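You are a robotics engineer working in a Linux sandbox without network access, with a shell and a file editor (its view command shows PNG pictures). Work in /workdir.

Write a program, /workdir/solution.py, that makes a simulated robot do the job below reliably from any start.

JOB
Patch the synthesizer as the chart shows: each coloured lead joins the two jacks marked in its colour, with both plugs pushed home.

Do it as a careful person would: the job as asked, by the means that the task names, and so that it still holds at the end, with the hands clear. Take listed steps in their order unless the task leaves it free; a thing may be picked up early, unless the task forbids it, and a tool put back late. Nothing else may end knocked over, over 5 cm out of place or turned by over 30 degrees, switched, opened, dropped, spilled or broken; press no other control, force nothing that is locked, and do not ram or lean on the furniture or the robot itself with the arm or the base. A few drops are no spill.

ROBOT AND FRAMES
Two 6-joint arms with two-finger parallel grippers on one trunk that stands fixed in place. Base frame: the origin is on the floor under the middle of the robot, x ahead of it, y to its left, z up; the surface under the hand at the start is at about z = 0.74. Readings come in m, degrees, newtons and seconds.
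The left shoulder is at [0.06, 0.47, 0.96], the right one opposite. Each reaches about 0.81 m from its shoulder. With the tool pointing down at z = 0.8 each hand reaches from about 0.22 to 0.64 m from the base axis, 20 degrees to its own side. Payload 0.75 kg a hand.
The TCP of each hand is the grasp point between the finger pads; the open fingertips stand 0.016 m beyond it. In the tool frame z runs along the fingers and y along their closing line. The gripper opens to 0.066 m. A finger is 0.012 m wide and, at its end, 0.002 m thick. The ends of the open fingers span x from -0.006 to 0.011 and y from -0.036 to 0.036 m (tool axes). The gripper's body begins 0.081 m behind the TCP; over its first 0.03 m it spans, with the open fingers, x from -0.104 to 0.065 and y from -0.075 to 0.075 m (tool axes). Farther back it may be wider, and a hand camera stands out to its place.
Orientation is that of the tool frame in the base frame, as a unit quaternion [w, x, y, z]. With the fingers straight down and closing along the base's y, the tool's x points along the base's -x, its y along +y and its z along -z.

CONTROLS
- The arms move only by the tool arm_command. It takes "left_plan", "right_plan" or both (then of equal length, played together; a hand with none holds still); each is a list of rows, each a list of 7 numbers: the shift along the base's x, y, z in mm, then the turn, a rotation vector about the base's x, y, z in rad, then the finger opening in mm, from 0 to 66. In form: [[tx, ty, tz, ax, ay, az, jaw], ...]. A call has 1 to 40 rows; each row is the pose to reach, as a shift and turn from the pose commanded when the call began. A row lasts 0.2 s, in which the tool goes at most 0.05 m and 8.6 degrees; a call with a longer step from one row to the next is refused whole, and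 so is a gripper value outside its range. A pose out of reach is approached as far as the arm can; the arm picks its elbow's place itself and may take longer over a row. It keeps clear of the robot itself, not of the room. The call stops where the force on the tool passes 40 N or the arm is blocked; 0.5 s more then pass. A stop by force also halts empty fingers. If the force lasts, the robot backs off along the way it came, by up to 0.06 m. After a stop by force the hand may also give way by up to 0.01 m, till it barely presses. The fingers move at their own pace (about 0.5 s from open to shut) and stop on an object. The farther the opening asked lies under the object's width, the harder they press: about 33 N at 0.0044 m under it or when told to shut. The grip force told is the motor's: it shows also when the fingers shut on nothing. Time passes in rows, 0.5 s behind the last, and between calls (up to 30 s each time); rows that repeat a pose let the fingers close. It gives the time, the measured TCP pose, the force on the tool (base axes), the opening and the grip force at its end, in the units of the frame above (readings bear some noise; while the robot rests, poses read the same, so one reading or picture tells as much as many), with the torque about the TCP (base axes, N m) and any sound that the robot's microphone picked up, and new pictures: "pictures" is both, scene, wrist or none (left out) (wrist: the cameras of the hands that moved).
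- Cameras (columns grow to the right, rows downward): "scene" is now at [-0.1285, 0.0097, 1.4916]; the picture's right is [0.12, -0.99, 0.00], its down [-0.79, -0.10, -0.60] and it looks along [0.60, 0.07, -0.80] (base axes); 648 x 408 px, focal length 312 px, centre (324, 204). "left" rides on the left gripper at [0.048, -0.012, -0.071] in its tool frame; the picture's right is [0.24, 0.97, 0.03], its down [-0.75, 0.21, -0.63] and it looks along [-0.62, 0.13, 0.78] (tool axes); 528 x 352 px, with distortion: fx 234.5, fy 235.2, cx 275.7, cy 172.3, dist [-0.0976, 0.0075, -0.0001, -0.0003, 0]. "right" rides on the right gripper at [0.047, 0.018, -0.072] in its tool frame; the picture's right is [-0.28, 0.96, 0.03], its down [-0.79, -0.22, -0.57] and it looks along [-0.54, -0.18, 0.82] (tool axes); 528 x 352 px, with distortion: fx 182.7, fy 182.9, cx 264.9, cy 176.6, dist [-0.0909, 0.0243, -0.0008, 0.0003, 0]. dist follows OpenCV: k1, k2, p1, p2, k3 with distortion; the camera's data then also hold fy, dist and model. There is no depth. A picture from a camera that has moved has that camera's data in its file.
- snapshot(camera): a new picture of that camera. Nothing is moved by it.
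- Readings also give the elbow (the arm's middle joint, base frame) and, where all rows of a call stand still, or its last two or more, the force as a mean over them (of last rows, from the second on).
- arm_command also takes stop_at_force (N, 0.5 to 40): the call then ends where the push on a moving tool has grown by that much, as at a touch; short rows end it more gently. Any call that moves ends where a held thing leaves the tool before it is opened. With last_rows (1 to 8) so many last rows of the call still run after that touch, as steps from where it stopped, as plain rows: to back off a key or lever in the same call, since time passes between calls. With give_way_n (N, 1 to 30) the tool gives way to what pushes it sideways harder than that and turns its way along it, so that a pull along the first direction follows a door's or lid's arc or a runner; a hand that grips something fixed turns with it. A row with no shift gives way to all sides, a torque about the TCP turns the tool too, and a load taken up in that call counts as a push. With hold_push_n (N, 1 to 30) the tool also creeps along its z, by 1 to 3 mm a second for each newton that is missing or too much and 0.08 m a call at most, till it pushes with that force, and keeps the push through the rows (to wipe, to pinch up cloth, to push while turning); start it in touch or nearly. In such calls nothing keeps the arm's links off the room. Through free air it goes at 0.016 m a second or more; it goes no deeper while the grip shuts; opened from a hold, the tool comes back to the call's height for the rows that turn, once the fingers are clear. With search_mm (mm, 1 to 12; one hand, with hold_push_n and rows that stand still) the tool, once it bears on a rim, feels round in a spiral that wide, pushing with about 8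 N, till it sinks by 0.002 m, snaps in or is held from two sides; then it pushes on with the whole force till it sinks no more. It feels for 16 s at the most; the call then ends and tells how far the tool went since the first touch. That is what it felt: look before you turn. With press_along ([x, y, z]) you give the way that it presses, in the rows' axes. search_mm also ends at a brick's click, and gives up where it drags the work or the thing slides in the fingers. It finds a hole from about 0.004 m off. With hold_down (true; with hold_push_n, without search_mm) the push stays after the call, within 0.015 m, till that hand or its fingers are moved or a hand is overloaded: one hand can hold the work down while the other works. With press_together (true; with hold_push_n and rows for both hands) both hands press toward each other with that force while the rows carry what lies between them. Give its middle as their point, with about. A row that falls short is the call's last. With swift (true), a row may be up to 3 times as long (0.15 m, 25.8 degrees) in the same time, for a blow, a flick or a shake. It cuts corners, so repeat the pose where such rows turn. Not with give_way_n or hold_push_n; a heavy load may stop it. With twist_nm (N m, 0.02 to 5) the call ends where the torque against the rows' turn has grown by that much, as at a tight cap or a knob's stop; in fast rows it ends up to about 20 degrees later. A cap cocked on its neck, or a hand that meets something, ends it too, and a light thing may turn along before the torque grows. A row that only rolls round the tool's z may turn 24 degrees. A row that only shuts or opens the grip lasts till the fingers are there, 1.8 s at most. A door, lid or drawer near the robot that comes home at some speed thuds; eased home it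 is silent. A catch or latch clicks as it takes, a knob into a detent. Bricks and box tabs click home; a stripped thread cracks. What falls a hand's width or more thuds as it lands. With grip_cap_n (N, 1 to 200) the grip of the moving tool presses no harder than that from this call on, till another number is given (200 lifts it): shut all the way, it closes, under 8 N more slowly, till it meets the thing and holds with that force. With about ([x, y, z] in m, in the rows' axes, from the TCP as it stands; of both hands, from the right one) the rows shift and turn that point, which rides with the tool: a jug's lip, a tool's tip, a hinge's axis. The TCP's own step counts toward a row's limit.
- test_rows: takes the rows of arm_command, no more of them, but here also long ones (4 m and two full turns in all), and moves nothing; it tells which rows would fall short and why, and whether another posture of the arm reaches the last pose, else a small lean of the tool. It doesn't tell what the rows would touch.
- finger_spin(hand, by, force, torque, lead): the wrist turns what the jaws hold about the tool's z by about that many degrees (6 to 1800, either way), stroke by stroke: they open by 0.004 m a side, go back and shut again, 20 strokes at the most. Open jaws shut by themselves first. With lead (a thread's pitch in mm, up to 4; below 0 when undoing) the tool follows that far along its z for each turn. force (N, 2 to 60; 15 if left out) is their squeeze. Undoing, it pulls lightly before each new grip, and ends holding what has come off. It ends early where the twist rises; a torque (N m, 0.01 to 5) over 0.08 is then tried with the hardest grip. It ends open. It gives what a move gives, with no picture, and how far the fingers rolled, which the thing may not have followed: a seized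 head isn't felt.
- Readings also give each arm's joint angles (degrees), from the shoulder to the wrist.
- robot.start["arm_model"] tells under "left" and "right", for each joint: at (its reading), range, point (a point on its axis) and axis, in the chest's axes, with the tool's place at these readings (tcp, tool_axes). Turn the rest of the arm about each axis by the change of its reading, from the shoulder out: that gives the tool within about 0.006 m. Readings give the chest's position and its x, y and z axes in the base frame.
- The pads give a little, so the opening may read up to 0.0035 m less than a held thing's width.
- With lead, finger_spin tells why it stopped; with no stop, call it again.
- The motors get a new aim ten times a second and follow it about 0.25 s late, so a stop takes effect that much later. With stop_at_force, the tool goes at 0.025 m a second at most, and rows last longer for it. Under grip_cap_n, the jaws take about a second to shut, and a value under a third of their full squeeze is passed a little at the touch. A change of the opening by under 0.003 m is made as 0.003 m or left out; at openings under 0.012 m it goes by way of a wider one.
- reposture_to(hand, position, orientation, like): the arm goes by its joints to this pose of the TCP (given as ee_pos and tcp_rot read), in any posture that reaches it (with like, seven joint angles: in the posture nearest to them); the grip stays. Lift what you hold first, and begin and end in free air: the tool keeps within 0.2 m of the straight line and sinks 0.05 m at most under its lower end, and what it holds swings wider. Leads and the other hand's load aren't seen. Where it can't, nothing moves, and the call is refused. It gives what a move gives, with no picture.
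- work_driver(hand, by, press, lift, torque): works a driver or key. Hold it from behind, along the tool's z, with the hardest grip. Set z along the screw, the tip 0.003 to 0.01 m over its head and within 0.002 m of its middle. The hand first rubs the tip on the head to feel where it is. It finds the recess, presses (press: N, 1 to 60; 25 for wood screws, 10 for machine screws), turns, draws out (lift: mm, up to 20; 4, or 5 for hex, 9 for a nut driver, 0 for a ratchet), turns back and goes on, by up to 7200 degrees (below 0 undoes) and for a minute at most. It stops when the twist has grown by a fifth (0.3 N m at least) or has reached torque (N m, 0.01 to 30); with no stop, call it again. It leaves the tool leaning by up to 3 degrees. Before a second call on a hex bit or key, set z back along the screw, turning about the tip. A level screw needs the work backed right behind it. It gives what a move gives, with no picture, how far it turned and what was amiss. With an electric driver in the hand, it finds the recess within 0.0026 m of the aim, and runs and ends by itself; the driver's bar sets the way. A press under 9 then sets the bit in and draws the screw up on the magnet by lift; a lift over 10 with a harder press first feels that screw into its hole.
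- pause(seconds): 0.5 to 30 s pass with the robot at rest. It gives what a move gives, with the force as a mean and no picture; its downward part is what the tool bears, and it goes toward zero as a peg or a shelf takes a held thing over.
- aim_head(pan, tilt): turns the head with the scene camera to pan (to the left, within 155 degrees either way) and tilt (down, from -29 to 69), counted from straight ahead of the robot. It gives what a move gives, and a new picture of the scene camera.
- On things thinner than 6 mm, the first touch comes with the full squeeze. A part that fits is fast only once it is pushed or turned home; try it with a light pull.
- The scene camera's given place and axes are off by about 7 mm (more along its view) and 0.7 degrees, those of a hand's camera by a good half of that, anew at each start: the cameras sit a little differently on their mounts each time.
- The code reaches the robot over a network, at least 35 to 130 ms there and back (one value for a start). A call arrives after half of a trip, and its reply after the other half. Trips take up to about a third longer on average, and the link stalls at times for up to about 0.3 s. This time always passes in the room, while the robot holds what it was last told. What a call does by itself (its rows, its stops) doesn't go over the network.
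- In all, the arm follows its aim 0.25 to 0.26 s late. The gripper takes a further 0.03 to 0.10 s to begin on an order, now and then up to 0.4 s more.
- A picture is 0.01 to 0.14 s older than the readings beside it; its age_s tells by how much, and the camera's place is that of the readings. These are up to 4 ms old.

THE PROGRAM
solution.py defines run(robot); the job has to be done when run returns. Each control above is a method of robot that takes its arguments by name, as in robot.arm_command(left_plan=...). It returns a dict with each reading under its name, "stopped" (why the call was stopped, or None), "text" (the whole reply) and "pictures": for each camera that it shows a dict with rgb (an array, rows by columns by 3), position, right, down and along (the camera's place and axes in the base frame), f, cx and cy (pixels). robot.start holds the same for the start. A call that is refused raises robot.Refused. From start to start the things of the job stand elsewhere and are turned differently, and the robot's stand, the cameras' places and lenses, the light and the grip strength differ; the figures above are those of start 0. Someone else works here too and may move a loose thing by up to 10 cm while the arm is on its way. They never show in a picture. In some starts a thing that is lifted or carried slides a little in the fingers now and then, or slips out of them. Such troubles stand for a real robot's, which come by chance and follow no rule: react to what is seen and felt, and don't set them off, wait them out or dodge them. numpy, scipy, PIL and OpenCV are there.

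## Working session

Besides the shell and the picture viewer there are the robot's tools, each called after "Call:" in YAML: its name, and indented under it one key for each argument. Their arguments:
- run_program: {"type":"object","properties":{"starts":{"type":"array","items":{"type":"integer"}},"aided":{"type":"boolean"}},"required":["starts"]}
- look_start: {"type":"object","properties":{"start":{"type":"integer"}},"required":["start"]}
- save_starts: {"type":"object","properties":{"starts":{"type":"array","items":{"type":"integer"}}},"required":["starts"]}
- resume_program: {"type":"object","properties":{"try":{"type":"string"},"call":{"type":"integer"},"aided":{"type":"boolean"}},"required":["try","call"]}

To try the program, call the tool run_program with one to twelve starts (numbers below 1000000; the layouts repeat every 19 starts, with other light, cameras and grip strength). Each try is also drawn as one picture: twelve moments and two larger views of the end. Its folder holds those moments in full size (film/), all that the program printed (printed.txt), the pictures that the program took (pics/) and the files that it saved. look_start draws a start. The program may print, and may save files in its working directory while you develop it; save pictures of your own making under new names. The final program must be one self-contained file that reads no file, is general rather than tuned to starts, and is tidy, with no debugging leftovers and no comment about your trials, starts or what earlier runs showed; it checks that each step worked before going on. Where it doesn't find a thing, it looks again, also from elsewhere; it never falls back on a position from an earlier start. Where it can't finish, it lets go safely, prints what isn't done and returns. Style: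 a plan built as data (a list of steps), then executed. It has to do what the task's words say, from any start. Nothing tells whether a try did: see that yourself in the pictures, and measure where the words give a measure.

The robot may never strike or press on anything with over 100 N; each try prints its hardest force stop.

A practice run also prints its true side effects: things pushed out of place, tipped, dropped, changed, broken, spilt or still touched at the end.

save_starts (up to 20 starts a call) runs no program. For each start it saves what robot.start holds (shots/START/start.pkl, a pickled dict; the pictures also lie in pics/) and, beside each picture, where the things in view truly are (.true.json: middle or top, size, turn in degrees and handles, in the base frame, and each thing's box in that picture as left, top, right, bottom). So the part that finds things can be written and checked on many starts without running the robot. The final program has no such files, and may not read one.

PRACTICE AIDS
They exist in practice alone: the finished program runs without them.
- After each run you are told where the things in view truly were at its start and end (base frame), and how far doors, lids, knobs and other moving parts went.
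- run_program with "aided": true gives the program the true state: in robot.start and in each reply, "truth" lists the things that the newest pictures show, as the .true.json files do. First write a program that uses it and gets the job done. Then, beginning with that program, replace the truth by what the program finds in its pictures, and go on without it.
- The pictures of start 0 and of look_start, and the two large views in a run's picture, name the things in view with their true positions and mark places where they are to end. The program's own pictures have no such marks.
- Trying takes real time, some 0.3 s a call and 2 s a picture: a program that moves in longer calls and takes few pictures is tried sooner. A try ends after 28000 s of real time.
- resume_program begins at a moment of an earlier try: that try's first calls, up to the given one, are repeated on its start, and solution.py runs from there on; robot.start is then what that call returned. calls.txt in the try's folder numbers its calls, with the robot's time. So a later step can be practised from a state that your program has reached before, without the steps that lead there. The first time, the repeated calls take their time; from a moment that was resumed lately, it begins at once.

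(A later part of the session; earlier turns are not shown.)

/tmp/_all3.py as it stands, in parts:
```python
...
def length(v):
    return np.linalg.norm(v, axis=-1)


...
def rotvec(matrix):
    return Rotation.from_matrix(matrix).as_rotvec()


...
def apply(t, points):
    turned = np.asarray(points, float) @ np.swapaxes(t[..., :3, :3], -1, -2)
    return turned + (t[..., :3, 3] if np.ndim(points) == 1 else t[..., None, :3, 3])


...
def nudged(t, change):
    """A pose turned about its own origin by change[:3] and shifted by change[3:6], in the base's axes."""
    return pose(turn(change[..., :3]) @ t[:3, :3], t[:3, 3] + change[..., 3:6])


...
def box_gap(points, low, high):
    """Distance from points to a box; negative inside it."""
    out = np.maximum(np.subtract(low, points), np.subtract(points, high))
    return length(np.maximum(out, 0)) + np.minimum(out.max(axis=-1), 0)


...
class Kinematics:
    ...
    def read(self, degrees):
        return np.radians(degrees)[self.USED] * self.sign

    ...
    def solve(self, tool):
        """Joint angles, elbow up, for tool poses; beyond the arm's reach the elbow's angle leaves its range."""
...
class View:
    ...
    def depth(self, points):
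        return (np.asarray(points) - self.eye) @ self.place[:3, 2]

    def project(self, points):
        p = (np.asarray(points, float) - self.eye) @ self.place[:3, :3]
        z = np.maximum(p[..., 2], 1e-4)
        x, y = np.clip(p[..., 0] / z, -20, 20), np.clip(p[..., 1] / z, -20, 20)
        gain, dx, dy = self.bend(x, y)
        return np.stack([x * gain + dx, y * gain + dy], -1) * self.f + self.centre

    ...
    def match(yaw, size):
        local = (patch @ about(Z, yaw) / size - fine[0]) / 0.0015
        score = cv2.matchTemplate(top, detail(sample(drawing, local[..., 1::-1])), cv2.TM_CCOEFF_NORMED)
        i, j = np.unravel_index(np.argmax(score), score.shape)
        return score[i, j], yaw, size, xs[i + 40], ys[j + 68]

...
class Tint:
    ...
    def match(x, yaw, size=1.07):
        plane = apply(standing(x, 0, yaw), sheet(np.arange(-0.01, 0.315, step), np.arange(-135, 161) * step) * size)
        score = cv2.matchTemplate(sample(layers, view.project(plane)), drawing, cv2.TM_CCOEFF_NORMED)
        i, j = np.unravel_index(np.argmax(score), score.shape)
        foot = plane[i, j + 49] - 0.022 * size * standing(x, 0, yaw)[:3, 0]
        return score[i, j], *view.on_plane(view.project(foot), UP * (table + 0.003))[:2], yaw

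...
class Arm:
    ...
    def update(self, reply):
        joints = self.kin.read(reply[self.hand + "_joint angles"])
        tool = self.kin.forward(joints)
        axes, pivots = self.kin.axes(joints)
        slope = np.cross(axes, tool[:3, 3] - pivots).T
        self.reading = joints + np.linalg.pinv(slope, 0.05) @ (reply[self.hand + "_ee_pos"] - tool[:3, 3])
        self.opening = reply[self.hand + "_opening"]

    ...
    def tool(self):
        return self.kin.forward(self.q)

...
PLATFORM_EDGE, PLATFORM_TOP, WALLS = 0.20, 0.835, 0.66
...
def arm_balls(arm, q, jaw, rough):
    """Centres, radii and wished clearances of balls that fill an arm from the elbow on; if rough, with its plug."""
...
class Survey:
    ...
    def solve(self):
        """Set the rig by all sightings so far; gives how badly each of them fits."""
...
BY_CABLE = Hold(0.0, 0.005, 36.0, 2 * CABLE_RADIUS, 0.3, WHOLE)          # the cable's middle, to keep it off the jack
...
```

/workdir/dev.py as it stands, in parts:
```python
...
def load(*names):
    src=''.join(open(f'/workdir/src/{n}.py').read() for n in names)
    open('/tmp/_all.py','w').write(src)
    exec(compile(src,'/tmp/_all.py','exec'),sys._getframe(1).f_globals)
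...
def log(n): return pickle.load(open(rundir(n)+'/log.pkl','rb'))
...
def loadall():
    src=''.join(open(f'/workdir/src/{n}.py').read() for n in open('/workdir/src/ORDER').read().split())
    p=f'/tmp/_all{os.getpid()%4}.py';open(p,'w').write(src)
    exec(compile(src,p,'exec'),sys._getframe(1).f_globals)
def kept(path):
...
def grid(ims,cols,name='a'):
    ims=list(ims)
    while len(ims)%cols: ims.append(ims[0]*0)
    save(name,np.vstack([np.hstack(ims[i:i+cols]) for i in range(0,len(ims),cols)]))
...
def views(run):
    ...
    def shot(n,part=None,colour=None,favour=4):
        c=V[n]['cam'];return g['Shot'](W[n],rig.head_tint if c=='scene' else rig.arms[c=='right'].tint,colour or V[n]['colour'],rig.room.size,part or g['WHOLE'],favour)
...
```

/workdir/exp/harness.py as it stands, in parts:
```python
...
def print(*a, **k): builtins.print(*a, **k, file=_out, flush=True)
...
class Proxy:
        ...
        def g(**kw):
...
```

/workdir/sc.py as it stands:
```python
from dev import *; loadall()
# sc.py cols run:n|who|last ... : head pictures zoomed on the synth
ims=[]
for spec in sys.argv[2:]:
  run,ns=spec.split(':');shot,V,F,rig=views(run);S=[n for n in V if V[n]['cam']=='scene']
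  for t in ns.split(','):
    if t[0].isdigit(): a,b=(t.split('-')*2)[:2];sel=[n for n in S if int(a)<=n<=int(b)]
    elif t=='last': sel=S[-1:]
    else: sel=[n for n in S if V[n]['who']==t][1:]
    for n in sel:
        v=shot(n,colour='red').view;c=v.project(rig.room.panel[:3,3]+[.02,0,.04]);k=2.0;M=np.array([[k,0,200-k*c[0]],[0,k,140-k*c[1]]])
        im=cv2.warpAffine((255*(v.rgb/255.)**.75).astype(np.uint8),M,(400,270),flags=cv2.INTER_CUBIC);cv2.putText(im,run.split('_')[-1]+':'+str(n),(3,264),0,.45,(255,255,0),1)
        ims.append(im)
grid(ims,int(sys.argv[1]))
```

```bash
cd /workdir && python - <<'E'
import pickle
L=pickle.load(open('runs/037_start33/log.pkl','rb'))
for n,name,kw,e in L:
    if n in (224,225,230,231,232,235,236,237): print(n,name,{k:(len(v) if isinstance(v,list) else v) for k,v in kw.items()}); print(e['text'][:1200]); print()
E
python sc.py 2 37_33:229-234
```

```text
224 arm_command {'swift': True, 'left_plan': 40}
time: 361.1
left_ee_pos: [0.2971, -0.007, 0.9058]
left_tcp_rot: [0.558, 0.592, -0.464, 0.35]
left_force: [1.8, -0.9, 2.8]
left_moment: [0.17, -0.17, 0.02]
left_opening: 0.0657
left_grip_force: 0.1
left_joint angles: [47.3, 32.7, 0.0, 113.1, 122.1, 61.5, 48.6]
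left_elbow: [0.204, 0.3141, 1.18]
right_ee_pos: [0.2438, -0.0478, 1.0295]
right_tcp_rot: [-0.067, -0.35, 0.925, 0.134]
right_force: [-2.5, -7.9, -4.7]
right_moment: [0.13, 0.03, 0.05]
right_opening: 0.0123
right_grip_force: 32.7
right_joint angles: [59.3, 17.0, 0.0, 74.7, 16.9, 84.8, 16.7]
right_elbow: [0.1341, -0.3459, 1.2288]
left joints allow a turn about the tool's z of: [220.0, -120.0]
chest position: [0.0001, 0.0, 0.96]
chest axes: [[1.0, 0.0, 0.0], [0.0, 1.0, 0.0], [0.0, 0.0, 1.0]]
head pan, tilt: [5.1, 48.0]

225 arm_command {'swift': False, 'left_plan': 21}
time: 365.9
left_ee_pos: [0.2986, 0.0053, 0.8873]
left_tcp_rot: [0.634, 0.646, 0.343, -0.251]
left_force: [1.0, -1.3, 1.9]
left_moment: [0.19, -0.13, 0.01]
left_opening: 0.0657
left_grip_force: 0.0
left_joint angles: [51.0, 34.4, 0.0, 121.0, 143.8, 65.6, 153.8]
left_elbow: [0.198, 0.3, 1.1741]
right_ee_pos: [0.2438, -0.0478, 1.0295]
right_tcp_rot: [-0.067, -0.35, 0.925, 0.134]
right_force: [-3.4, -8.3, -3.4]
right_moment: [0.1, 0.02, 0.02]
right_opening: 0.0123
right_grip_force: 32.3
right_joint angles: [59.3, 17.0, 0.0, 74.7, 16.9, 84.8, 16.7]
right_elbow: [0.1341, -0.3459, 1.2288]
left joints allow a turn about the tool's z of: [330.0, -20.0]
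chest position: [0.0001, 0.0, 0.96]
chest axes: [[1.0, 0.0, 0.0], [0.0, 1.0, 0.0], [0.0, 0.0, 1.0]]
head pan, tilt: [5.1, 48.0]

230 arm_command {'swift': True, 'right_plan': 40, 'left_plan': 40}
time: 379.2
left_ee_pos: [0.4571, -0.0351, 0.9144]
left_tcp_rot: [0.06, 0.087, 0.907, -0.408]
left_force: [-7.1, 4.8, 3.1]
left_moment: [-0.05, 0.13, 0.23]
left_opening: 0.0018
left_grip_force: 33.2
left_joint angles: [42.3, 41.6, 0.0, 67.6, 49.8, 43.9, 2.4]
left_elbow: [0.24, 0.3061, 1.145]
right_ee_pos: [0.4472, -0.0837, 0.9696]
right_tcp_rot: [0.12, -0.422, 0.884, 0.16]
right_force: [-8.3, -3.1, -3.2]
right_moment: [0.01, 0.12, -0.05]
right_opening: 0.0123
right_grip_force: 33.0
right_joint angles: [39.8, 26.6, 0.0, 72.6, 16.0, 63.4, -16.3]
right_elbow: [0.204, -0.3501, 1.201]
left joints allow a turn about the tool's z of: [170.0, -170.0]
right joints allow a turn about the tool's z of: [190.0, -150.0]
chest position: [0.0001, 0.0, 0.96]
chest axes: [[1.0, 0.0, 0.0], [0.0, 1.0, 0.0], [0.0, 0.0, 1.0]]
head pan, tilt: [5.1, 48.0]

231 arm_command {'swift': False, 'right_plan': 12, 'left_plan': 12}
time: 382.2
left_ee_pos: [0.4752, -0.0323, 0.9173]
left_tcp_rot: [0.25, 0.555, 0.768, -0.199]
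left_force: [-2.0, 3.7, 1.4]
left_moment: [-0.17, 0.08, 0.27]
left_opening: 0.0015
left_grip_force: 32.8
left_joint angles: [45.2, 43.5, 0.0, 58.1, 23.7, 47.4, -37.9]
left_elbow: [0.236, 0.2931, 1.1372]
right_ee_pos: [0.4935, -0.0924, 0.9516]
right_tcp_rot: [0.175, -0.438, 0.874, 0.12]
right_force: [-15.7, -2.8, -3.6]
right_moment: [0.0, 0.28, 0.17]
right_opening: 0.0125
right_grip_force: 33.1
right_joint angles: [37.8, 30.4, 0.0, 70.2, 11.2, 57.3, -19.8]
right_elbow: [0.22, -0.345, 1.189]
left joints allow a turn about the tool's z of: [130.0, -210.0]
right joints allow a turn about the tool's z of: [190.0, -150.0]
chest position: [0.0001, 0.0, 0.96]
chest axes: [[1.0, 0.0, 0.0], [0.0, 1.0, 0.0], [0.0, 0.0, 1.0]]
head pan, tilt: [5.1, 48.0]

232 arm_command {'swift': False, 'right_plan': 7}
time: 384.2
left_ee_pos: [0.4724, -0.0323, 0.9113]
left_tcp_rot: [0.243, 0.56, 0.767, -0.196]
left_force: [2.5, 0.2, 0.0]
left_moment: [0.0, 0.15, 0.16]
left_opening: 0.0017
left_grip_force: 33.1
left_joint angles: [45.5, 44.0, 0.0, 58.1, 23.2, 47.7, -38.0]
left_elbow: [0.236, 0.2909, 1.1349]
right_ee_pos: [0.4981, -0.0912, 0.91]
right_tcp_rot: [0.186, -0.439, 0.871, 0.116]
right_force: [-5.4, 5.5, 5.0]
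right_moment: [0.12, 0.15, 0.17]
right_opening: 0.0122
right_grip_force: 33.3
right_joint angles: [37.8, 32.7, 0.0, 74.7, 11.7, 49.3, -21.5]
right_elbow: [0.228, -0.34, 1.18]
right joints allow a turn about the tool's z of: [190.0, -150.0]
chest position: [0.0001, 0.0, 0.96]
chest axes: [[1.0, 0.0, 0.0], [0.0, 1.0, 0.0], [0.0, 0.0, 1.0]]
head pan, tilt: [5.1, 48.0]

235 arm_command {'swift': False, 'right_plan': 6}
time: 386.2
left_ee_pos: [0.4723, -0.0324, 0.9113]
left_tcp_rot: [0.243, 0.561, 0.767, -0.196]
left_force: [2.1, 0.1, 0.0]
left_moment: [0.05, 0.12, 0.13]
left_opening: 0.0017
left_grip_force: 33.1
left_joint angles: [45.5, 44.0, 0.0, 58.1, 23.2, 47.8, -38.0]
left_elbow: [0.236, 0.2909, 1.1349]
right_ee_pos: [0.498, -0.0925, 0.9233]
right_tcp_rot: [0.181, -0.438, 0.873, 0.116]
right_force: [-5.4, 5.0, -4.3]
right_moment: [0.07, -0.08, 0.22]
right_opening: 0.0125
right_grip_force: 32.7
right_joint angles: [37.7, 32.1, 0.0, 73.0, 11.3, 52.3, -20.8]
right_elbow: [0.2257, -0.342, 1.1829]
right joints allow a turn about the tool's z of: [190.0, -150.0]
chest position: [0.0001, 0.0, 0.96]
chest axes: [[1.0, 0.0, 0.0], [0.0, 1.0, 0.0], [0.0, 0.0, 1.0]]
head pan, tilt: [5.1, 48.0]

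236 arm_command {'swift': False, 'left_plan': 1}
time: 391.7
left_ee_pos: [0.4749, -0.0319, 0.912]
left_tcp_rot: [0.244, 0.56, 0.767, -0.195]
left_force: [1.4, -0.8, -0.3]
left_mean force: [1.77, 0.24, -0.19]
left_moment: [-0.02, -0.06, 0.14]
left_opening: 0.0144
left_grip_force: 0.1
left_joint angles: [45.3, 44.1, 0.0, 57.7, 23.3, 47.9, -38.0]
left_elbow: [0.2368, 0.2911, 1.1341]
right_ee_pos: [0.4968, -0.0916, 0.9232]
right_tcp_rot: [0.179, -0.438, 0.873, 0.118]
right_force: [-7.5, 5.8, -4.5]
right_mean force: [-6.72, 5.94, -4.29]
right_moment: [0.08, -0.08, 0.25]
right_opening: 0.0125
right_grip_force: 32.9
right_joint angles: [37.8, 32.1, 0.0, 73.0, 11.6, 52.4, -20.8]
right_elbow: [0.2257, -0.342, 1.1829]
left joints allow a turn about the tool's z of: [130.0, -210.0]
chest position: [0.0001, 0.0, 0.96]
chest axes: [[1.0, 0.0, 0.0], [0.0, 1.0, 0.0], [0.0, 0.0, 1.0]]
head pan, tilt: [5.1, 48.0]

237 arm_command {'swift': False, 'left_plan': 4}
time: 393.1
left_ee_pos: [0.4801, -0.0198, 0.9334]
left_tcp_rot: [0.248, 0.553, 0.771, -0.194]
left_force: [17.0, -18.6, -5.6]
left_moment: [-0.16, -0.26, 0.23]
left_opening: 0.0146
left_grip_force: 0.1
left_joint angles: [44.1, 41.4, 0.0, 58.6, 22.8, 49.3, -37.5]
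left_elbow: [0.2341, 0.301, 1.1461]
right_ee_pos: [0.4956, -0.0873, 0.9305]
right_tcp_rot: [0.186, -0.438, 0.871, 0.124]
right_force: [-6.9, 7.6, -1.2]
right_moment: [0.0, 0.06, 0.3]
right_opening: 0.0125
right_grip_force: 33.1
right_joint angles: [38.1, 31.6, 0.0, 72.7, 11.9, 52.3, -20.8]
right_elbow: [0.224, -0.3421, 1.1838]
left joints allow a turn about the tool's z of: [130.0, -210.0]
chest position: [0.0001, 0.0, 0.96]
chest axes: [[1.0, 0.0, 0.0], [0.0, 1.0, 0.0], [0.0, 0.0, 1.0]]
head pan, tilt: [5.1, 48.0]
```

View /workdir/v/a.png

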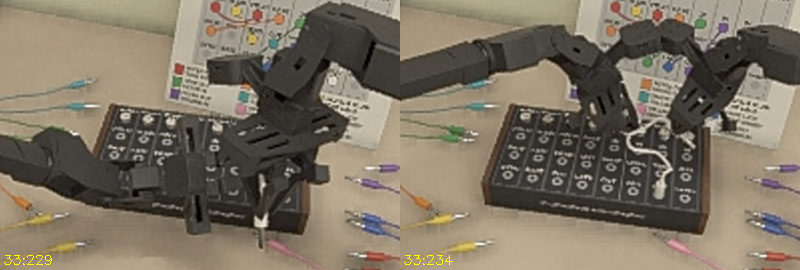

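```bash
cd /workdir && cat dev.py | head -60; cat > hb.py <<'E'
from dev import *; loadall()
# hb.py run:n ... draw arm balls on head pictures
ims=[]
for spec in sys.argv[2:]:
    run,n=spec.split(':');n=int(n);shot,V,F,rig=views(run)
    d='/workdir/runs/%03d_start%s'%(int(run.split('_')[0]),run.split('_')[1])
    L={k:e for k,_,_,e in pickle.load(open(d+'/log.pkl','rb'))}
    for a in rig.arms:a.update(L[n])
    v=shot(n,colour='red').view;c=v.project(np.mean([apply(a.tool,[0,0,-.07]) for a in rig.arms],axis=0));k=4.0;M=np.array([[k,0,400-k*c[0]],[0,k,250-k*c[1]]])
    im=cv2.warpAffine((255*(v.rgb/255.)**.55).astype(np.uint8),M,(800,500),flags=cv2.INTER_CUBIC)
    S=[]
    for a in rig.arms:
        a.hold=None
        P,R,W=arm_balls(a,a.q[None],a.opening*1e3,True);S.append((P,R,W))
        for p,r in zip(P[0],R):
            q=v.project(p)@M[:,:2].T+M[:,2];cv2.circle(im,tuple(int(x) for x in q),int(k*r*v.f[0]/v.depth(p)),(0,255,255) if a.side>0 else (255,255,0),1)
    D=length(S[0][0][0][:,None]-S[1][0][0][None])-S[0][1][:,None]-S[1][1][None];print(n,D.min(),np.unravel_index(D.argmin(),D.shape))
    ims.append(im)
grid(ims,int(sys.argv[1]))
E
python hb.py 2 37_33:229 37_33:234
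```

```text
import pickle,glob,os,sys
def load(*names):
    src=''.join(open(f'/workdir/src/{n}.py').read() for n in names)
    open('/tmp/_all.py','w').write(src)
    exec(compile(src,'/tmp/_all.py','exec'),sys._getframe(1).f_globals)
import numpy as np,cv2
from scipy.spatial.transform import Rotation
np.set_printoptions(precision=4,suppress=True,linewidth=200)
def toolof(r,h):
    w=list(r[h+'_tcp_rot']);T=np.eye(4);T[:3,:3]=Rotation.from_quat(w[1:]+w[:1]).as_matrix();T[:3,3]=r[h+'_ee_pos'];return T
def rundir(n): return glob.glob(f'/workdir/runs/{int(n):03d}_*')[0]
def log(n): return pickle.load(open(rundir(n)+'/log.pkl','rb'))
def save(name,rgb): cv2.imwrite('/workdir/v/'+name+'.png',np.ascontiguousarray(rgb[...,::-1]) if rgb.ndim==3 else rgb)
def logof(name): return pickle.load(open('/workdir/runs/'+name+'/log.pkl','rb'))
import zlib,io
def loadall():
    src=''.join(open(f'/workdir/src/{n}.py').read() for n in open('/workdir/src/ORDER').read().split())
    p=f'/tmp/_all{os.getpid()%4}.py';open(p,'w').write(src)
    exec(compile(src,p,'exec'),sys._getframe(1).f_globals)
def kept(path):
    g=sys.modules['__main__'].__dict__
    class U(pickle.Unpickler):
        def persistent_load(self,p): return None if p=='robot' else g[p]
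    if not path.startswith('/'): path='/workdir/runs/'+path
    o=U(io.BytesIO(zlib.decompress(open(path,'rb').read()))).load()
    if hasattr(o[0],'arms'):
        for t in [a.tint for a in o[0].arms]+[o[0].head_tint]: t.__dict__={**g['Tint']().__dict__,**t.__dict__}
    return o
rad=np.radians
def drawplug(view,plug,size,px=300,label='',span=.05):
    g=sys.modules['__main__'].__dict__
    P,_=g['outline'](view.eye,plug[None,:3,3],plug[None,:3,2],size,g['MARKS']);p=view.project(P[0])
    c=view.project(plug[:3,3]-.004*plug[:3,2]);half=max(np.abs(p-c).max()*1.35,20)
    k=px/2/half;sg=-1 if view.rgb.shape[0]==352 else 1
    M=np.array([[sg*k,0,px/2-sg*k*c[0]],[0,sg*k,px/2-sg*k*c[1]]])
    im=cv2.warpAffine(view.rgb,M,(px,px),flags=cv2.INTER_CUBIC)
    for q in p@M[:,:2].T+M[:,2]: cv2.circle(im,tuple(int(round(x*16)) for x in q),16,(0,255,255),-1,cv2.LINE_AA,4)
    cv2.putText(im,label,(3,12),0,.4,(255,255,0),1)
    return im
def grid(ims,cols,name='a'):
    ims=list(ims)
    while len(ims)%cols: ims.append(ims[0]*0)
    save(name,np.vstack([np.hstack(ims[i:i+cols]) for i in range(0,len(ims),cols)]))
def oldrig(s):
    "a rig from the survey checkpoints of run 008, in the new form"
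    g=sys.modules['__main__'].__dict__
    rig,sv=kept(f'008_start{s}/state_95.bin')[:2]
    rig.arms=[rig.arms['left'],rig.arms['right']];room=rig.room=g['Room'](sv.__dict__['panel'],sv.__dict__['size'])
    v=kept(f'008_start{s}/keep_73_scene.bin');rig.head_picture=v.picture;rig.head_error=np.linalg.inv(v.told)@v.place
    rig.head_tint=g['Tint']();rig.head_tint.learn(v,room.panel,room.size)
    room.chart,room.chart_size,_=g['find_chart'](v,rig.head_tint,room.table)
    for a,n in zip(rig.arms,('87_scanleft','92_scanright')):
        a.hold=a.held=None;a.tint=g['Tint']();a.tint.learn(kept(f'008_start{s}/keep_{n}.bin'),room.panel,room.size);a.reading=g['parked'](a)-a.offset
    return rig
PAIRS={'red': (0, 2), 'orange': (3, 8), 'yellow': (1, 10), 'green': (4, 18), 'teal': (11, 13), 'blue': (12, 19), 'purple': (5, 20), 'pink': (6, 21), 'white': (7, 22)}
def views(run):
    "({n: View}, entries, fits, rig) of a run"
    g=sys.modules['__main__'].__dict__;run=str(run)
    d=rundir(run) if run.isdigit() else '/workdir/runs/%03d_start%s'%(int(run.split('_')[0]),run.split('_')[1])
    V,F=pickle.load(open(d+'/views.pkl','rb'))Traceback (most recent call last):
  File "/workdir/hb.py", line 8, in <module>
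    for a in rig.arms:a.update(L[n])
                      ~~~~~~~~^^^^^^
  File "/tmp/_all1.py", line 769, in update
    joints = self.kin.read(reply[self.hand + "_joint angles"])
                           ~~~~~^^^^^^^^^^^^^^^^^^^^^^^^^^^^^
KeyError: 'left_joint angles'
```

View /workdir/v/a.png

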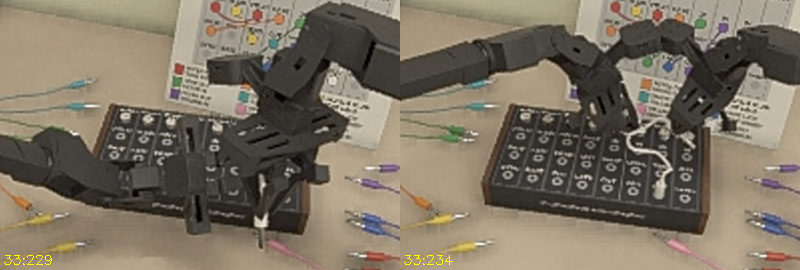

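```bash
cd /workdir && sed -i 's/for a in rig.arms:a.update(L\[n\])/for a in rig.arms:a.update(L[max(k for k in L if k<=n and "left_joint angles" in L[k])])/' hb.py && python hb.py 2 37_33:229 37_33:234
```

```text
229 0.0392174999469463 (np.int64(9), np.int64(2))
234 0.00028444968614568106 (np.int64(9), np.int64(9))
```

View /workdir/v/a.png

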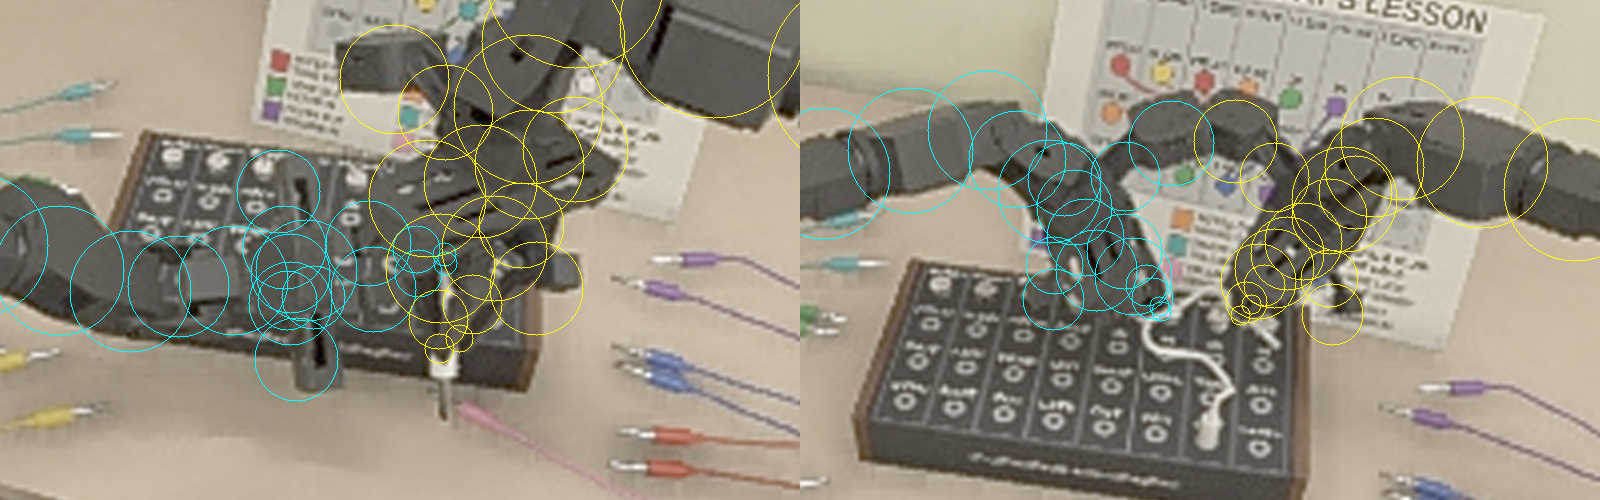

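```bash
cd /workdir && cat > t.py <<'E'
from dev import *; loadall()
rig,PLAN=kept('037_start33/state_229.bin')
L={k:(kw,e) for k,_,kw,e in pickle.load(open('runs/037_start33/log.pkl','rb'))}
aim={a:a.aim for a in rig.arms}
for n in (230,231):
    kw,e=L[n]
    for i in range(len(kw['left_plan'])):
        S=[];Q=[]
        for a in rig.arms:
            r=np.array(kw[a.hand+'_plan'][i]);t=nudged(aim[a],np.r_[r[3:6],r[:3]/1e3]);q=a.kin.solve(t)+a.offset;Q.append(np.degrees(q).round())
            S.append(arm_balls(a,q[None],a.opening*1e3,True));a.t=t
        D=length(S[0][0][0][:,None]-S[1][0][0][None])-S[0][1][:,None]-S[1][1][None]
        if i%3==0 or n==231: print(n,i,round(D.min()*1e3),[int(x) for x in np.unravel_index(D.argmin(),D.shape)],*Q,rig.arms[0].t[:3,3],rig.arms[1].t[:3,3])
    for a in rig.arms:aim[a]=a.t;a.update(e);print('   real',np.degrees(a.q).round())
E
python t.py
```

```text
230 0 37 [9, 2] [ -54.   32.  104. -153.   45. -155.] [59. 17. 75. 16. 86. 15.] [ 0.3445 -0.0648  0.9359] [ 0.2489 -0.0451  1.032 ]
230 3 28 [9, 1] [ -53.   33.  103. -145.   45. -142.] [57. 20. 75. 17. 83. 11.] [ 0.3416 -0.0628  0.9209] [ 0.2644 -0.0368  1.0112]
230 6 38 [9, 0] [ -51.   35.  102. -137.   45. -129.] [55. 22. 75. 18. 80.  8.] [ 0.3426 -0.059   0.9078] [ 0.2798 -0.0322  0.995 ]
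230 9 35 [2, 4] [ -49.   36.  100. -129.   44. -117.] [54. 24. 75. 19. 78.  4.] [ 0.3483 -0.055   0.8989] [ 0.2953 -0.0307  0.9835]
230 12 31 [2, 4] [ -48.   36.   98. -121.   44. -104.] [52. 25. 75. 20. 76.  1.] [ 0.3579 -0.0513  0.8945] [ 0.3097 -0.033   0.9744]
230 15 32 [2, 4] [ -46.   37.   95. -113.   44.  -92.] [51. 25. 75. 20. 75. -2.] [ 0.3703 -0.0477  0.8934] [ 0.325  -0.036   0.9709]
230 18 35 [2, 17] [ -44.   38.   91. -106.   44.  -80.] [49. 25. 75. 20. 74. -4.] [ 0.3845 -0.0443  0.8946] [ 0.3404 -0.0404  0.9699]
230 21 38 [2, 17] [-43.  38.  88. -98.  44. -68.] [47. 25. 75. 20. 72. -7.] [ 0.3994 -0.041   0.8976] [ 0.3585 -0.0439  0.975 ]
230 24 48 [19, 3] [-42.  39.  84. -91.  44. -56.] [46. 24. 74. 19. 71. -9.] [ 0.4143 -0.0379  0.9017] [ 0.3739 -0.0507  0.9889]
230 27 41 [19, 17] [-41.  39.  81. -84.  44. -45.] [ 44.  24.  74.  19.  70. -11.] [ 0.4278 -0.0352  0.9065] [ 0.39   -0.0578  0.9913]
230 30 34 [19, 19] [-40.  39.  77. -76.  44. -33.] [ 43.  24.  74.  18.  69. -13.] [ 0.4403 -0.033   0.9113] [ 0.4064 -0.0655  0.9936]
230 33 31 [19, 18] [-40.  40.  73. -69.  45. -22.] [ 42.  25.  73.  16.  68. -14.] [ 0.4509 -0.0314  0.9157] [ 0.4239 -0.0731  0.9829]
230 36 32 [19, 19] [-41.  40.  70. -61.  45. -10.] [ 40.  25.  73.  15.  66. -16.] [ 0.4534 -0.0352  0.9193] [ 0.4415 -0.0814  0.9836]
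230 39 41 [3, 19] [-41.  41.  67. -54.  46.   2.] [ 39.  26.  72.  14.  65. -17.] [ 0.4594 -0.0352  0.9218] [ 0.4597 -0.0899  0.9831]
   real [-41.  41.  67. -54.  46.   1.]
   real [ 40.  26.  73.  14.  65. -17.]
231 0 48 [3, 19] [-41.  41.  66. -52.  46.   5.] [ 38.  25.  72.  13.  64. -17.] [ 0.4665 -0.0307  0.9223] [ 0.4657 -0.0929  0.989 ]
231 1 47 [3, 19] [-42.  41.  65. -49.  47.   9.] [ 38.  26.  72.  13.  63. -18.] [ 0.4617 -0.0358  0.9226] [ 0.4722 -0.0957  0.9819]
231 2 49 [5, 1] [-42.  41.  64. -47.  47.  13.] [ 37.  26.  72.  12.  63. -18.] [ 0.463  -0.036   0.9231] [ 0.4785 -0.0986  0.9812]
231 3 52 [5, 1] [-42.  42.  63. -44.  48.  17.] [ 37.  27.  71.  12.  62. -18.] [ 0.4638 -0.0364  0.9233] [ 0.4849 -0.1016  0.9802]
231 4 50 [9, 9] [-43.  42.  62. -42.  48.  21.] [ 36.  27.  71.  11.  62. -19.] [ 0.4639 -0.037   0.9231] [ 0.4914 -0.1045  0.9789]
231 5 43 [9, 9] [-43.  42.  61. -39.  48.  25.] [ 36.  27.  71.  11.  61. -19.] [ 0.4643 -0.0375  0.9231] [ 0.4978 -0.1076  0.9776]
231 6 39 [9, 9] [-43.  42.  60. -37.  49.  29.] [ 36.  28.  71.  10.  60. -19.] [ 0.4648 -0.0379  0.9231] [ 0.5043 -0.1106  0.9763]
231 7 37 [9, 9] [-44.  43.  59. -34.  49.  32.] [ 35.  28.  70.   9.  60. -20.] [ 0.464  -0.0388  0.9224] [ 0.511  -0.1136  0.9743]
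231 8 38 [9, 9] [-44.  43.  58. -32.  50.  36.] [ 35.  29.  70.   9.  59. -20.] [ 0.4635 -0.0396  0.9219] [ 0.5177 -0.1167  0.9723]
231 9 41 [9, 9] [-45.  43.  58. -30.  50.  39.] [ 34.  29.  70.   8.  58. -20.] [ 0.4632 -0.0401  0.9215] [ 0.523  -0.1192  0.9707]
231 10 40 [9, 15] [-45.  43.  57. -29.  51.  41.] [ 34.  29.  70.   8.  58. -20.] [ 0.4631 -0.0404  0.9214] [ 0.5261 -0.1206  0.9698]
231 11 39 [9, 15] [-45.  43.  57. -28.  51.  42.] [ 34.  29.  70.   8.  58. -20.] [ 0.4631 -0.0405  0.9214] [ 0.527  -0.1211  0.9696]
   real [-44.  43.  58. -28.  50.  41.]
   real [ 38.  30.  71.   9.  59. -20.]
```

```bash
cd /workdir && cat > t.py <<'E'
from dev import *; loadall()
import re
for d in sorted(glob.glob('runs/037_start*')):
    L={k:(kw,e) for k,_,kw,e in pickle.load(open(d+'/log.pkl','rb'))}
    lines=open(d+'/out.txt').read().split('\n')
    for i,l in enumerate(lines):
        m=re.match(r'\[(\d+) t=\d+\] (PLUG_IN|LAY_CABLE)',l)
        if m:
            rig,_=kept(d[5:]+'/state_%s.bin'%m[1])
            for a in rig.arms:
                if a.hold is BY_CABLE:
                    n=next(int(re.match(r'\[(\d+)',x)[1]) for x in lines[i:] if 'mv travel' in x)
                    q0,t0=a.q,a.tool;a.update(L[n][1])
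                    print(d[-2:],m[1],m[2][:3],a.hand[0],np.degrees(q0).round(),np.degrees(a.q).round(),'z',t0[:3,2].round(1),a.tool[:3,2].round(1),'x',t0[:3,0].round(1),a.tool[:3,0].round(1),round(np.degrees(length(rotvec(t0[:3,:3].T@a.tool[:3,:3])))))
E
python t.py; python sc.py 4 37_26:173,177-180,285,288-292 37_56:180,183-187,292,295-299
```

```text
20 166 PLU l [ -72.   24.  108.  134.   33. -128.] [-50.  30.  85. -31.  35.  40.] z [ 0.6 -0.7 -0.3] [ 0.1 -0.6 -0.8] x [ 0.1  0.4 -0.9] [-0.3  0.7 -0.6] 44
20 188 LAY l [-50.  30.  85. -32.  35.  40.] [-61.  43.  70. -34.  30.  32.] z [ 0.1 -0.6 -0.8] [ 0.1 -0.7 -0.7] x [-0.3  0.7 -0.6] [-0.3  0.7 -0.7] 7
26 173 PLU l [ -72.   31.  103.  125.   50. -115.] [-37.  32.  84. -48.  49.  71.] z [ 0.8 -0.5 -0.1] [-0.  -0.7 -0.7] x [ 0.2  0.5 -0.9] [-0.2  0.7 -0.7] 66
26 197 LAY l [-37.  32.  84. -48.  50.  71.] [-50.  45.  69. -51.  40.  58.] z [-0.  -0.7 -0.7] [-0.  -0.7 -0.7] x [-0.2  0.7 -0.7] [-0.3  0.7 -0.7] 7
26 285 PLU r [ 43.  29. 115. 152.  52. 151.] [ 33.  42.  71.  54.  68. -78.] z [ 0.4  0.9 -0.1] [-0.3  0.7 -0.7] x [ 0.6 -0.4 -0.7] [-0.1 -0.7 -0.7] 72
26 308 LAY r [ 32.  42.  71.  54.  68. -78.] [ 35.  40.  78.  55.  62. -91.] z [-0.3  0.7 -0.7] [-0.3  0.7 -0.7] x [-0.1 -0.7 -0.7] [ 0.  -0.7 -0.7] 10
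28 177 PLU l [-69.  37.  79.  77.  42. -59.] [-39.  31.  85. -40.  40.  63.] z [ 0.8 -0.3 -0.5] [ 0.1 -0.6 -0.8] x [-0.1  0.7 -0.7] [-0.2  0.8 -0.6] 50
28 198 LAY l [-39.  31.  85. -41.  40.  63.] [-52.  42.  74. -41.  34.  52.] z [ 0.1 -0.6 -0.8] [ 0.1 -0.7 -0.7] x [-0.2  0.7 -0.6] [-0.2  0.7 -0.7] 4
28 291 PLU r [ 44.  28. 114. 155.  46. 152.] [ 32.  41.  72.  49.  66. -80.] z [ 0.5  0.9 -0.1] [-0.2  0.7 -0.7] x [ 0.5 -0.4 -0.7] [-0.1 -0.7 -0.7] 66
28 315 LAY r [ 32.  41.  71.  49.  66. -80.] [ 36.  39.  79.  48.  56. -89.] z [-0.2  0.7 -0.7] [-0.2  0.6 -0.8] x [-0.1 -0.7 -0.7] [ 0.1 -0.7 -0.7] 10
32 165 PLU l [ -74.   37.  100.  124.   59. -110.] [-38.  33.  79. -42.  49.  62.] z [ 0.9 -0.5 -0. ] [-0.  -0.6 -0.8] x [ 0.2  0.5 -0.8] [-0.2  0.8 -0.6] 72
32 192 LAY l [-38.  33.  79. -42.  50.  62.] [-51.  46.  66. -44.  39.  48.] z [-0.  -0.6 -0.8] [ 0.  -0.7 -0.7] x [-0.2  0.8 -0.6] [-0.3  0.7 -0.7] 9
32 281 PLU r [  57.   32.   94. -129.   28.  105.] [ 33.  32.  87.  54.  48. -81.] z [ 0.8  0.5 -0.3] [-0.   0.7 -0.7] x [ 0.1 -0.6 -0.8] [-0.2 -0.7 -0.7] 57
32 306 LAY r [ 33.  32.  87.  54.  49. -81.] [ 35.  32.  91.  59.  45. -88.] z [-0.   0.7 -0.7] [-0.   0.7 -0.7] x [-0.2 -0.7 -0.7] [-0.1 -0.7 -0.7] 3
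33 229 PLU l [ -55.   32.  104. -154.   44. -158.] [-44.  43.  58. -28.  50.  41.] z [ 0.3 -0.9 -0.1] [ 0.1 -0.6 -0.8] x [ 0.6  0.3 -0.8] [-0.3  0.7 -0.6] 63
56 180 PLU r [  58.   36.   95. -147.   42.  134.] [ 35.  36.  79.  54.  50. -78.] z [ 0.8  0.6 -0.1] [-0.   0.7 -0.7] x [ 0.2 -0.3 -0.9] [-0.2 -0.7 -0.7] 63
56 202 LAY r [ 35.  36.  79.  55.  50. -78.] [ 40.  36.  85.  60.  42. -90.] z [-0.   0.7 -0.7] [-0.   0.7 -0.7] x [-0.2 -0.7 -0.7] [-0.  -0.7 -0.7] 7
56 292 PLU r [  56.   40.   82. -144.   27.  136.] [ 38.  41.  72.  57.  51. -79.] z [ 0.7  0.6 -0.2] [-0.1  0.8 -0.6] x [ 0.  -0.3 -1. ] [-0.1 -0.6 -0.8] 58
56 315 LAY r [ 38.  41.  72.  57.  51. -79.] [ 39.  41.  77.  63.  48. -89.] z [-0.1  0.8 -0.6] [-0.1  0.8 -0.6] x [-0.1 -0.6 -0.8] [-0.  -0.6 -0.8] 4
```

View /workdir/v/a.png

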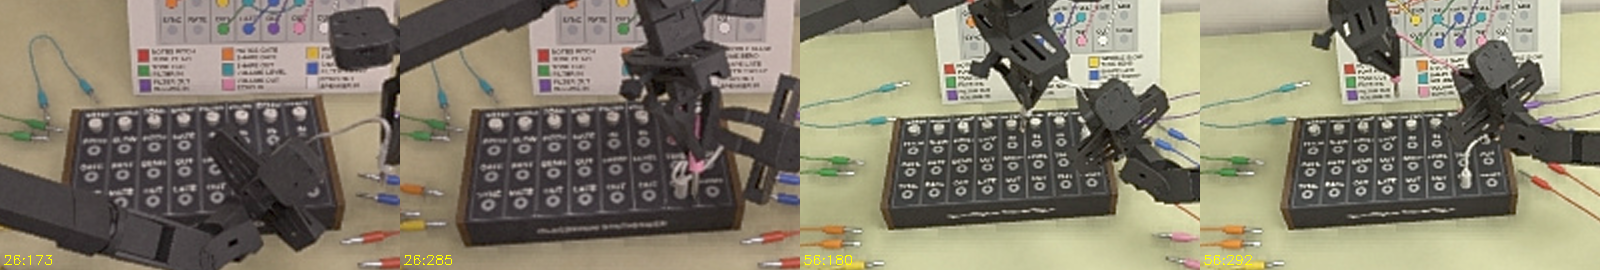

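```bash
cd /workdir && awk '/^\[/{n=substr($1,2)+0} n>=273&&n<=305' runs/037_start20/out.txt | cut -c1-170 | grep -v "opt trace\|CHECK"; python vw.py 3 1 37_20:274-305
```

```text
[273 t=421]   fit see_own 0.99 d -1.2 -0.1 1.0 tilt 0.0 -0.1
[273 t=421]   held see_slant 7.5 -0.2 24.6 lat -0.1 slid 0.1 0.99
[273 t=421]   slant held 7.5 -0.2 24.6 phi 23.7 0.86
[273 t=421] TAKE_CABLE left pink
[273 t=421]   opt take_cable 0.8 0.26 -0.06 1.01 -0.04 0.43 -0.80 1.30 1.37 cpu 0.1
[273 t=421]   opt travel 3.0  cpu 0.7
[274 t=427]    >> ["right hand out of reach, approached as far as the arm can: row 22 (row 22: the arm would meet the robot's body; short by 0.012 m and 2.0 degrees)"]
[274 t=427]   mv travel l 268 -55 1029 e -1.2 2.9 -1.3 F -7 14 -5 o 12.7 r 326 -122 925 e 26.7 -2.0 45.2 F 1 2 2 o 65.9
[275 t=427]   trace 0.70 17.3 -20.9 15.3
[275 t=427]   opt travel 0.4  cpu 0.3
[277 t=440]   mv travel r 360 -137 954 e 26.5 -2.4 44.9 F 1 1 2 o 65.9
[278 t=440]   trace 0.89 20.5 21.3 24.4
[278 t=440]   opt plan_take 1.5 -0.12 1.32 cpu 0.1
[279 t=443]   mv take_cable r 410 -69 1000 e 26.5 -3.0 42.5 F -4 -5 1 o 36.0
[280 t=444]   grip r 0 0.0 F -3 -4 3
[281 t=445]   grip r 14.2 14.0 F -3 -4 1
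[282 t=447]   mv close_on r 422 -116 1037 e 27.1 -0.1 44.1 F 4 6 -4 o 14.0
Trouble: the right hand got no good hold
[282 t=447] RECOVER
[282 t=447] TAKE_CABLE left pink
[282 t=447]   opt take_cable -1.7 0.28 -0.07 1.00 0.01 0.07 -0.80 1.22 1.40 cpu 0.1
[283 t=450]   mv travel l 284 -69 1026 e 0.8 3.4 -1.5 F -4 11 -3 o 12.7 r 381 -157 962 e 26.3 -1.3 44.9 F 0 2 2 o 65.7
[284 t=450]   trace 0.89 43.9 8.4 35.4
[285 t=452]   mv travel r 363 -146 948 e 26.1 -2.7 44.3 F 2 0 2 o 65.7
[286 t=452]   trace 0.96 -0.0 -0.8 -0.2
[286 t=452]   opt plan_take 4.0 0.30 1.02 cpu 0.0
Trouble: the right arm cannot go straight there
[286 t=452] RECOVER
[286 t=452] TAKE_CABLE left pink
[286 t=452]   opt take_cable -2.7 0.27 -0.01 1.01 -0.14 0.53 -1.25 1.99 1.37 cpu 0.1
[288 t=465]   mv travel l 282 -3 1031 e -0.3 3.5 -2.5 F 6 -10 1 o 12.7 r 426 -77 1016 e 22.2 0.9 45.1 F -11 -6 -2 o 65.7
[289 t=465]   trace 0.90 14.8 20.8 5.4
[290 t=468]   mv travel r 395 -102 993 e 28.4 -2.5 43.6 F 7 4 -2 o 65.7
[291 t=468]   trace 0.84 26.5 -33.3 24.6
[291 t=468]   opt plan_take -1.4 -0.02 1.22 cpu 0.0
[292 t=470]   mv take_cable r 424 -51 995 e 27.5 -2.9 42.5 F -6 -4 0 o 35.7
[293 t=471]   grip r 0 0.0 F -6 -6 -1
[294 t=472]   grip r 14.2 14.0 F -2 -4 0
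[295 t=474]   mv close_on r 462 -98 1056 e 28.1 -1.4 44.6 F 7 5 -2 o 14.0
Trouble: the right hand got no good hold
[295 t=474] RECOVER
[295 t=474] TAKE_CABLE left pink
[295 t=474]   opt take_cable -3.0 0.31 0.06 1.00 0.01 0.53 -0.20 1.12 1.35 cpu 0.1
[296 t=478]   mv travel l 314 67 1024 e -1.9 2.7 -3.3 F -3 6 -3 o 12.7 r 397 -63 1002 e 27.8 -0.9 43.5 F 6 4 -2 o 65.9
[297 t=478]   trace 0.86 38.1 11.0 16.2
[298 t=485]   mv travel r 360 -52 972 e 26.5 -1.5 43.0 F 0 1 3 o 65.9
[299 t=485]   trace 0.88 -4.2 -24.3 10.3
[299 t=485]   opt plan_take 1.2 -0.07 1.48 cpu 0.0
[300 t=487]   mv take_cable r 434 -9 985 e 26.5 -1.7 43.0 F -5 -6 1 o 36.0
[301 t=488]   grip r 0 0.0 F -4 -6 1
[302 t=489]   grip r 14.2 14.0 F -3 -4 2
[303 t=492]   mv close_on r 427 -44 1040 e 26.3 -0.7 42.3 F 6 7 -2 o 14.0
Trouble: the right hand got no good hold
[303 t=492] RECOVER
  File "solution.py", line 2311, in main
    carry_out(rig, step)
  File "solution.py", line 2146, in carry_out
    action, *arguments = advance(rig, step, worker, jacks, failures)
  File "solution.py", line 2297, in advance
    if TROUBLES[0] >= LIMIT: raise Exception("too many troubles")
Exception: too many troubles
```

View /workdir/v/a.png

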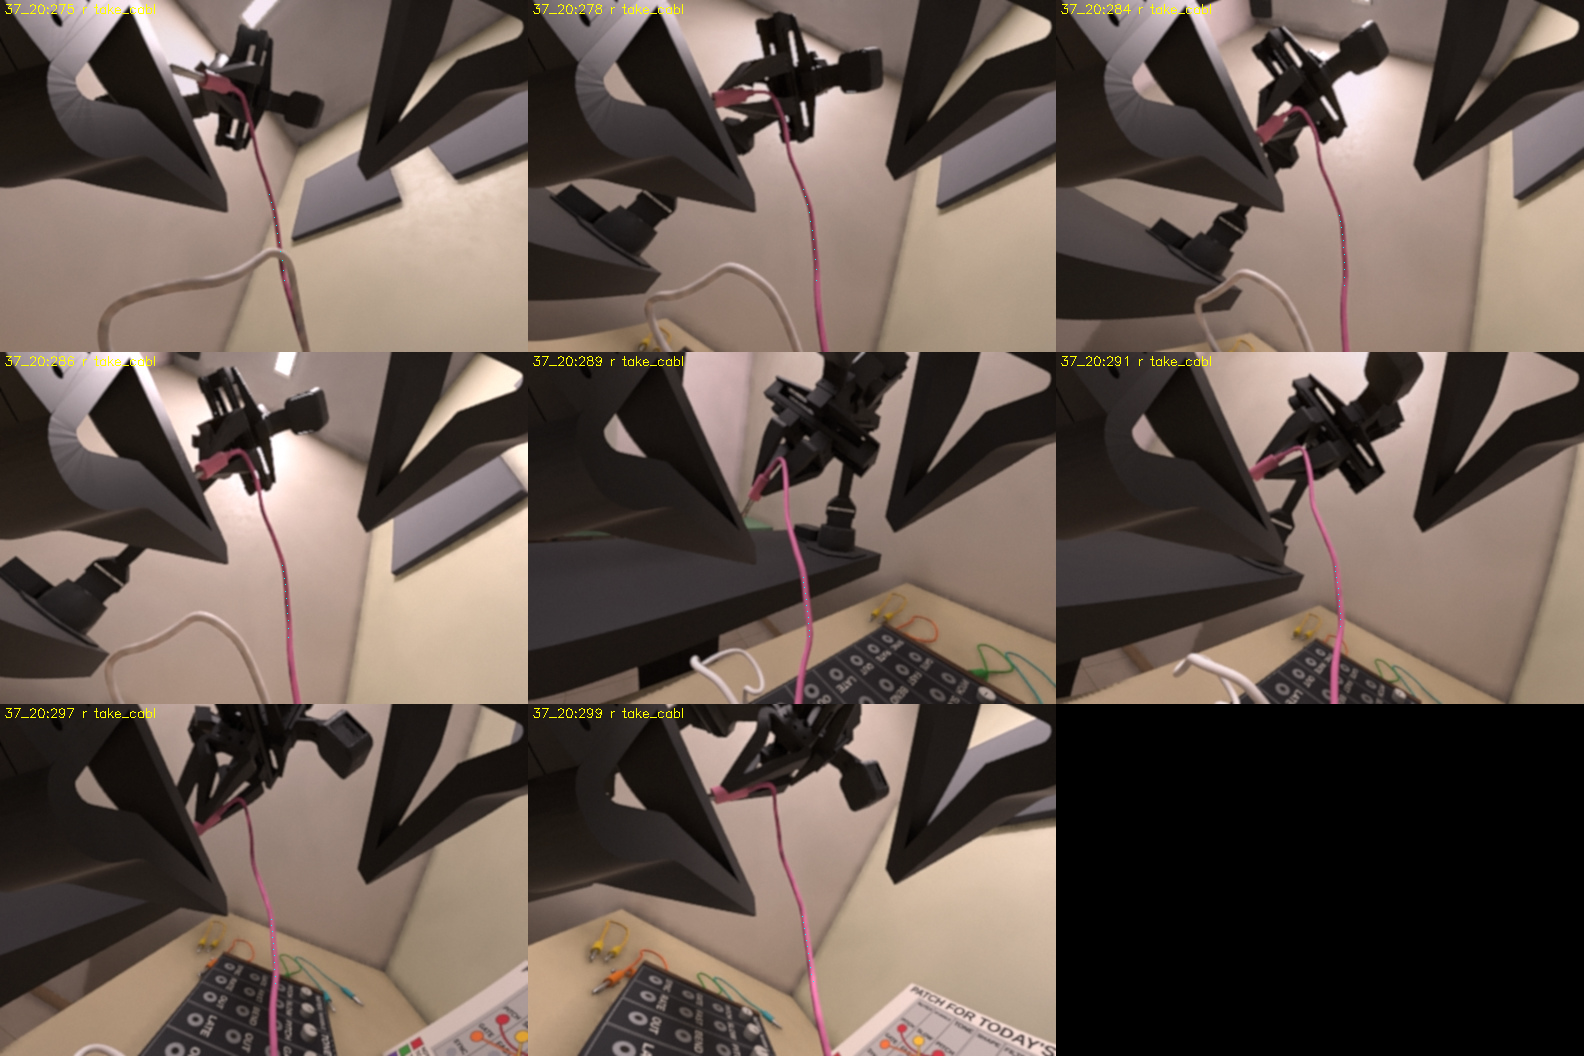

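```bash
cd /workdir && cat > t.py <<'E'
from dev import *; loadall()
rig,PLAN=kept('037_start20/state_273.bin')
L={k:(kw,e) for k,_,kw,e in pickle.load(open('runs/037_start20/log.pkl','rb'))}
aim={a:a.aim for a in rig.arms}
for n in (274,):
    kw,e=L[n];print({k:v for k,v in e.items() if k not in('text',) and 'chest' not in k});print(len(kw['left_plan']),L[272][1]['time'])
    for i in range(len(kw['left_plan'])):
        S=[];Q=[]
        for a in rig.arms:
            r=np.array(kw[a.hand+'_plan'][i]);t=nudged(aim[a],np.r_[r[3:6],r[:3]/1e3]);q=a.kin.solve(t)+a.offset;Q.append(np.degrees(q).round())
            S.append(arm_balls(a,q[None],66,True));a.t=t
        P,R,_=S[1];g=box_gap(P[0][..., ::2], -1, [PLATFORM_EDGE, PLATFORM_TOP])-R
        if i%2==1: print(n,i+1,round(g.min()*1e3),g.argmin(),P[0][g.argmin()],Q[1],rig.arms[1].t[:3,3])
    for a in rig.arms:aim[a]=a.t;a.update(e);print('   real',np.degrees(a.q).round())
E
python t.py; grep -h "out of reach" runs/03[0-7]*/out.txt | cut -c1-200 | head -20
```

```text
{'stopped': None, 'time': 427.2, 'left_ee_pos': [0.2649, -0.0432, 1.0293], 'left_tcp_rot': [-0.027, 0.372, 0.913, -0.166], 'left_force': [-6.8, 13.7, -4.7], 'left_moment': [-0.1, 0.02, -0.07], 'left_opening': 0.0127, 'left_grip_force': 32.7, 'left_joint angles': [62.3, 34.5, 0.0, 46.9, 16.6, 88.5, 19.0], 'left_elbow': [0.1621, 0.2762, 1.173], 'right_ee_pos': [0.3185, -0.1178, 0.926], 'right_tcp_rot': [0.822, -0.291, 0.475, 0.114], 'right_force': [0.8, 2.3, 2.3], 'right_moment': [-0.16, 0.04, -0.11], 'right_opening': 0.0659, 'right_grip_force': 0.0, 'right_joint angles': [63.8, 40.5, 0.0, 135.4, -156.2, 108.4, 154.5], 'right_elbow': [0.1661, -0.2549, 1.1501], 'right hand out of reach, approached as far as the arm can': "row 22 (row 22: the arm would meet the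 robot's body; short by 0.012 m and 2.0 degrees)", "left joints allow a turn about the tool's z of": [190.0, -150.0], "right joints allow a turn about the tool's z of": [20.0, -70.0], 'head pan, tilt': [5.0, 48.0], 'pictures': {}}
[274 t=427]    >> ["right hand out of reach, approached as far as the arm can: row 22 (row 22: the arm would meet the robot's body; short by 0.012 m and 2.0 degrees)"]
[284 t=457]    >> ["right hand out of reach, approached as far as the arm can: row 16 (row 16: the arm would meet the robot's body; short by 0.004 m and 1.0 degrees)"]Traceback (most recent call last):
  File "/workdir/t.py", line 6, in <module>
    kw,e=L[n];print({k:v for k,v in e.items() if k not in('text',) and 'chest' not in k});print(len(kw['left_plan']),L[272][1]['time'])
                                                                                                                     ~~~~~~~~~^^^^^^^^
KeyError: 'time'
```

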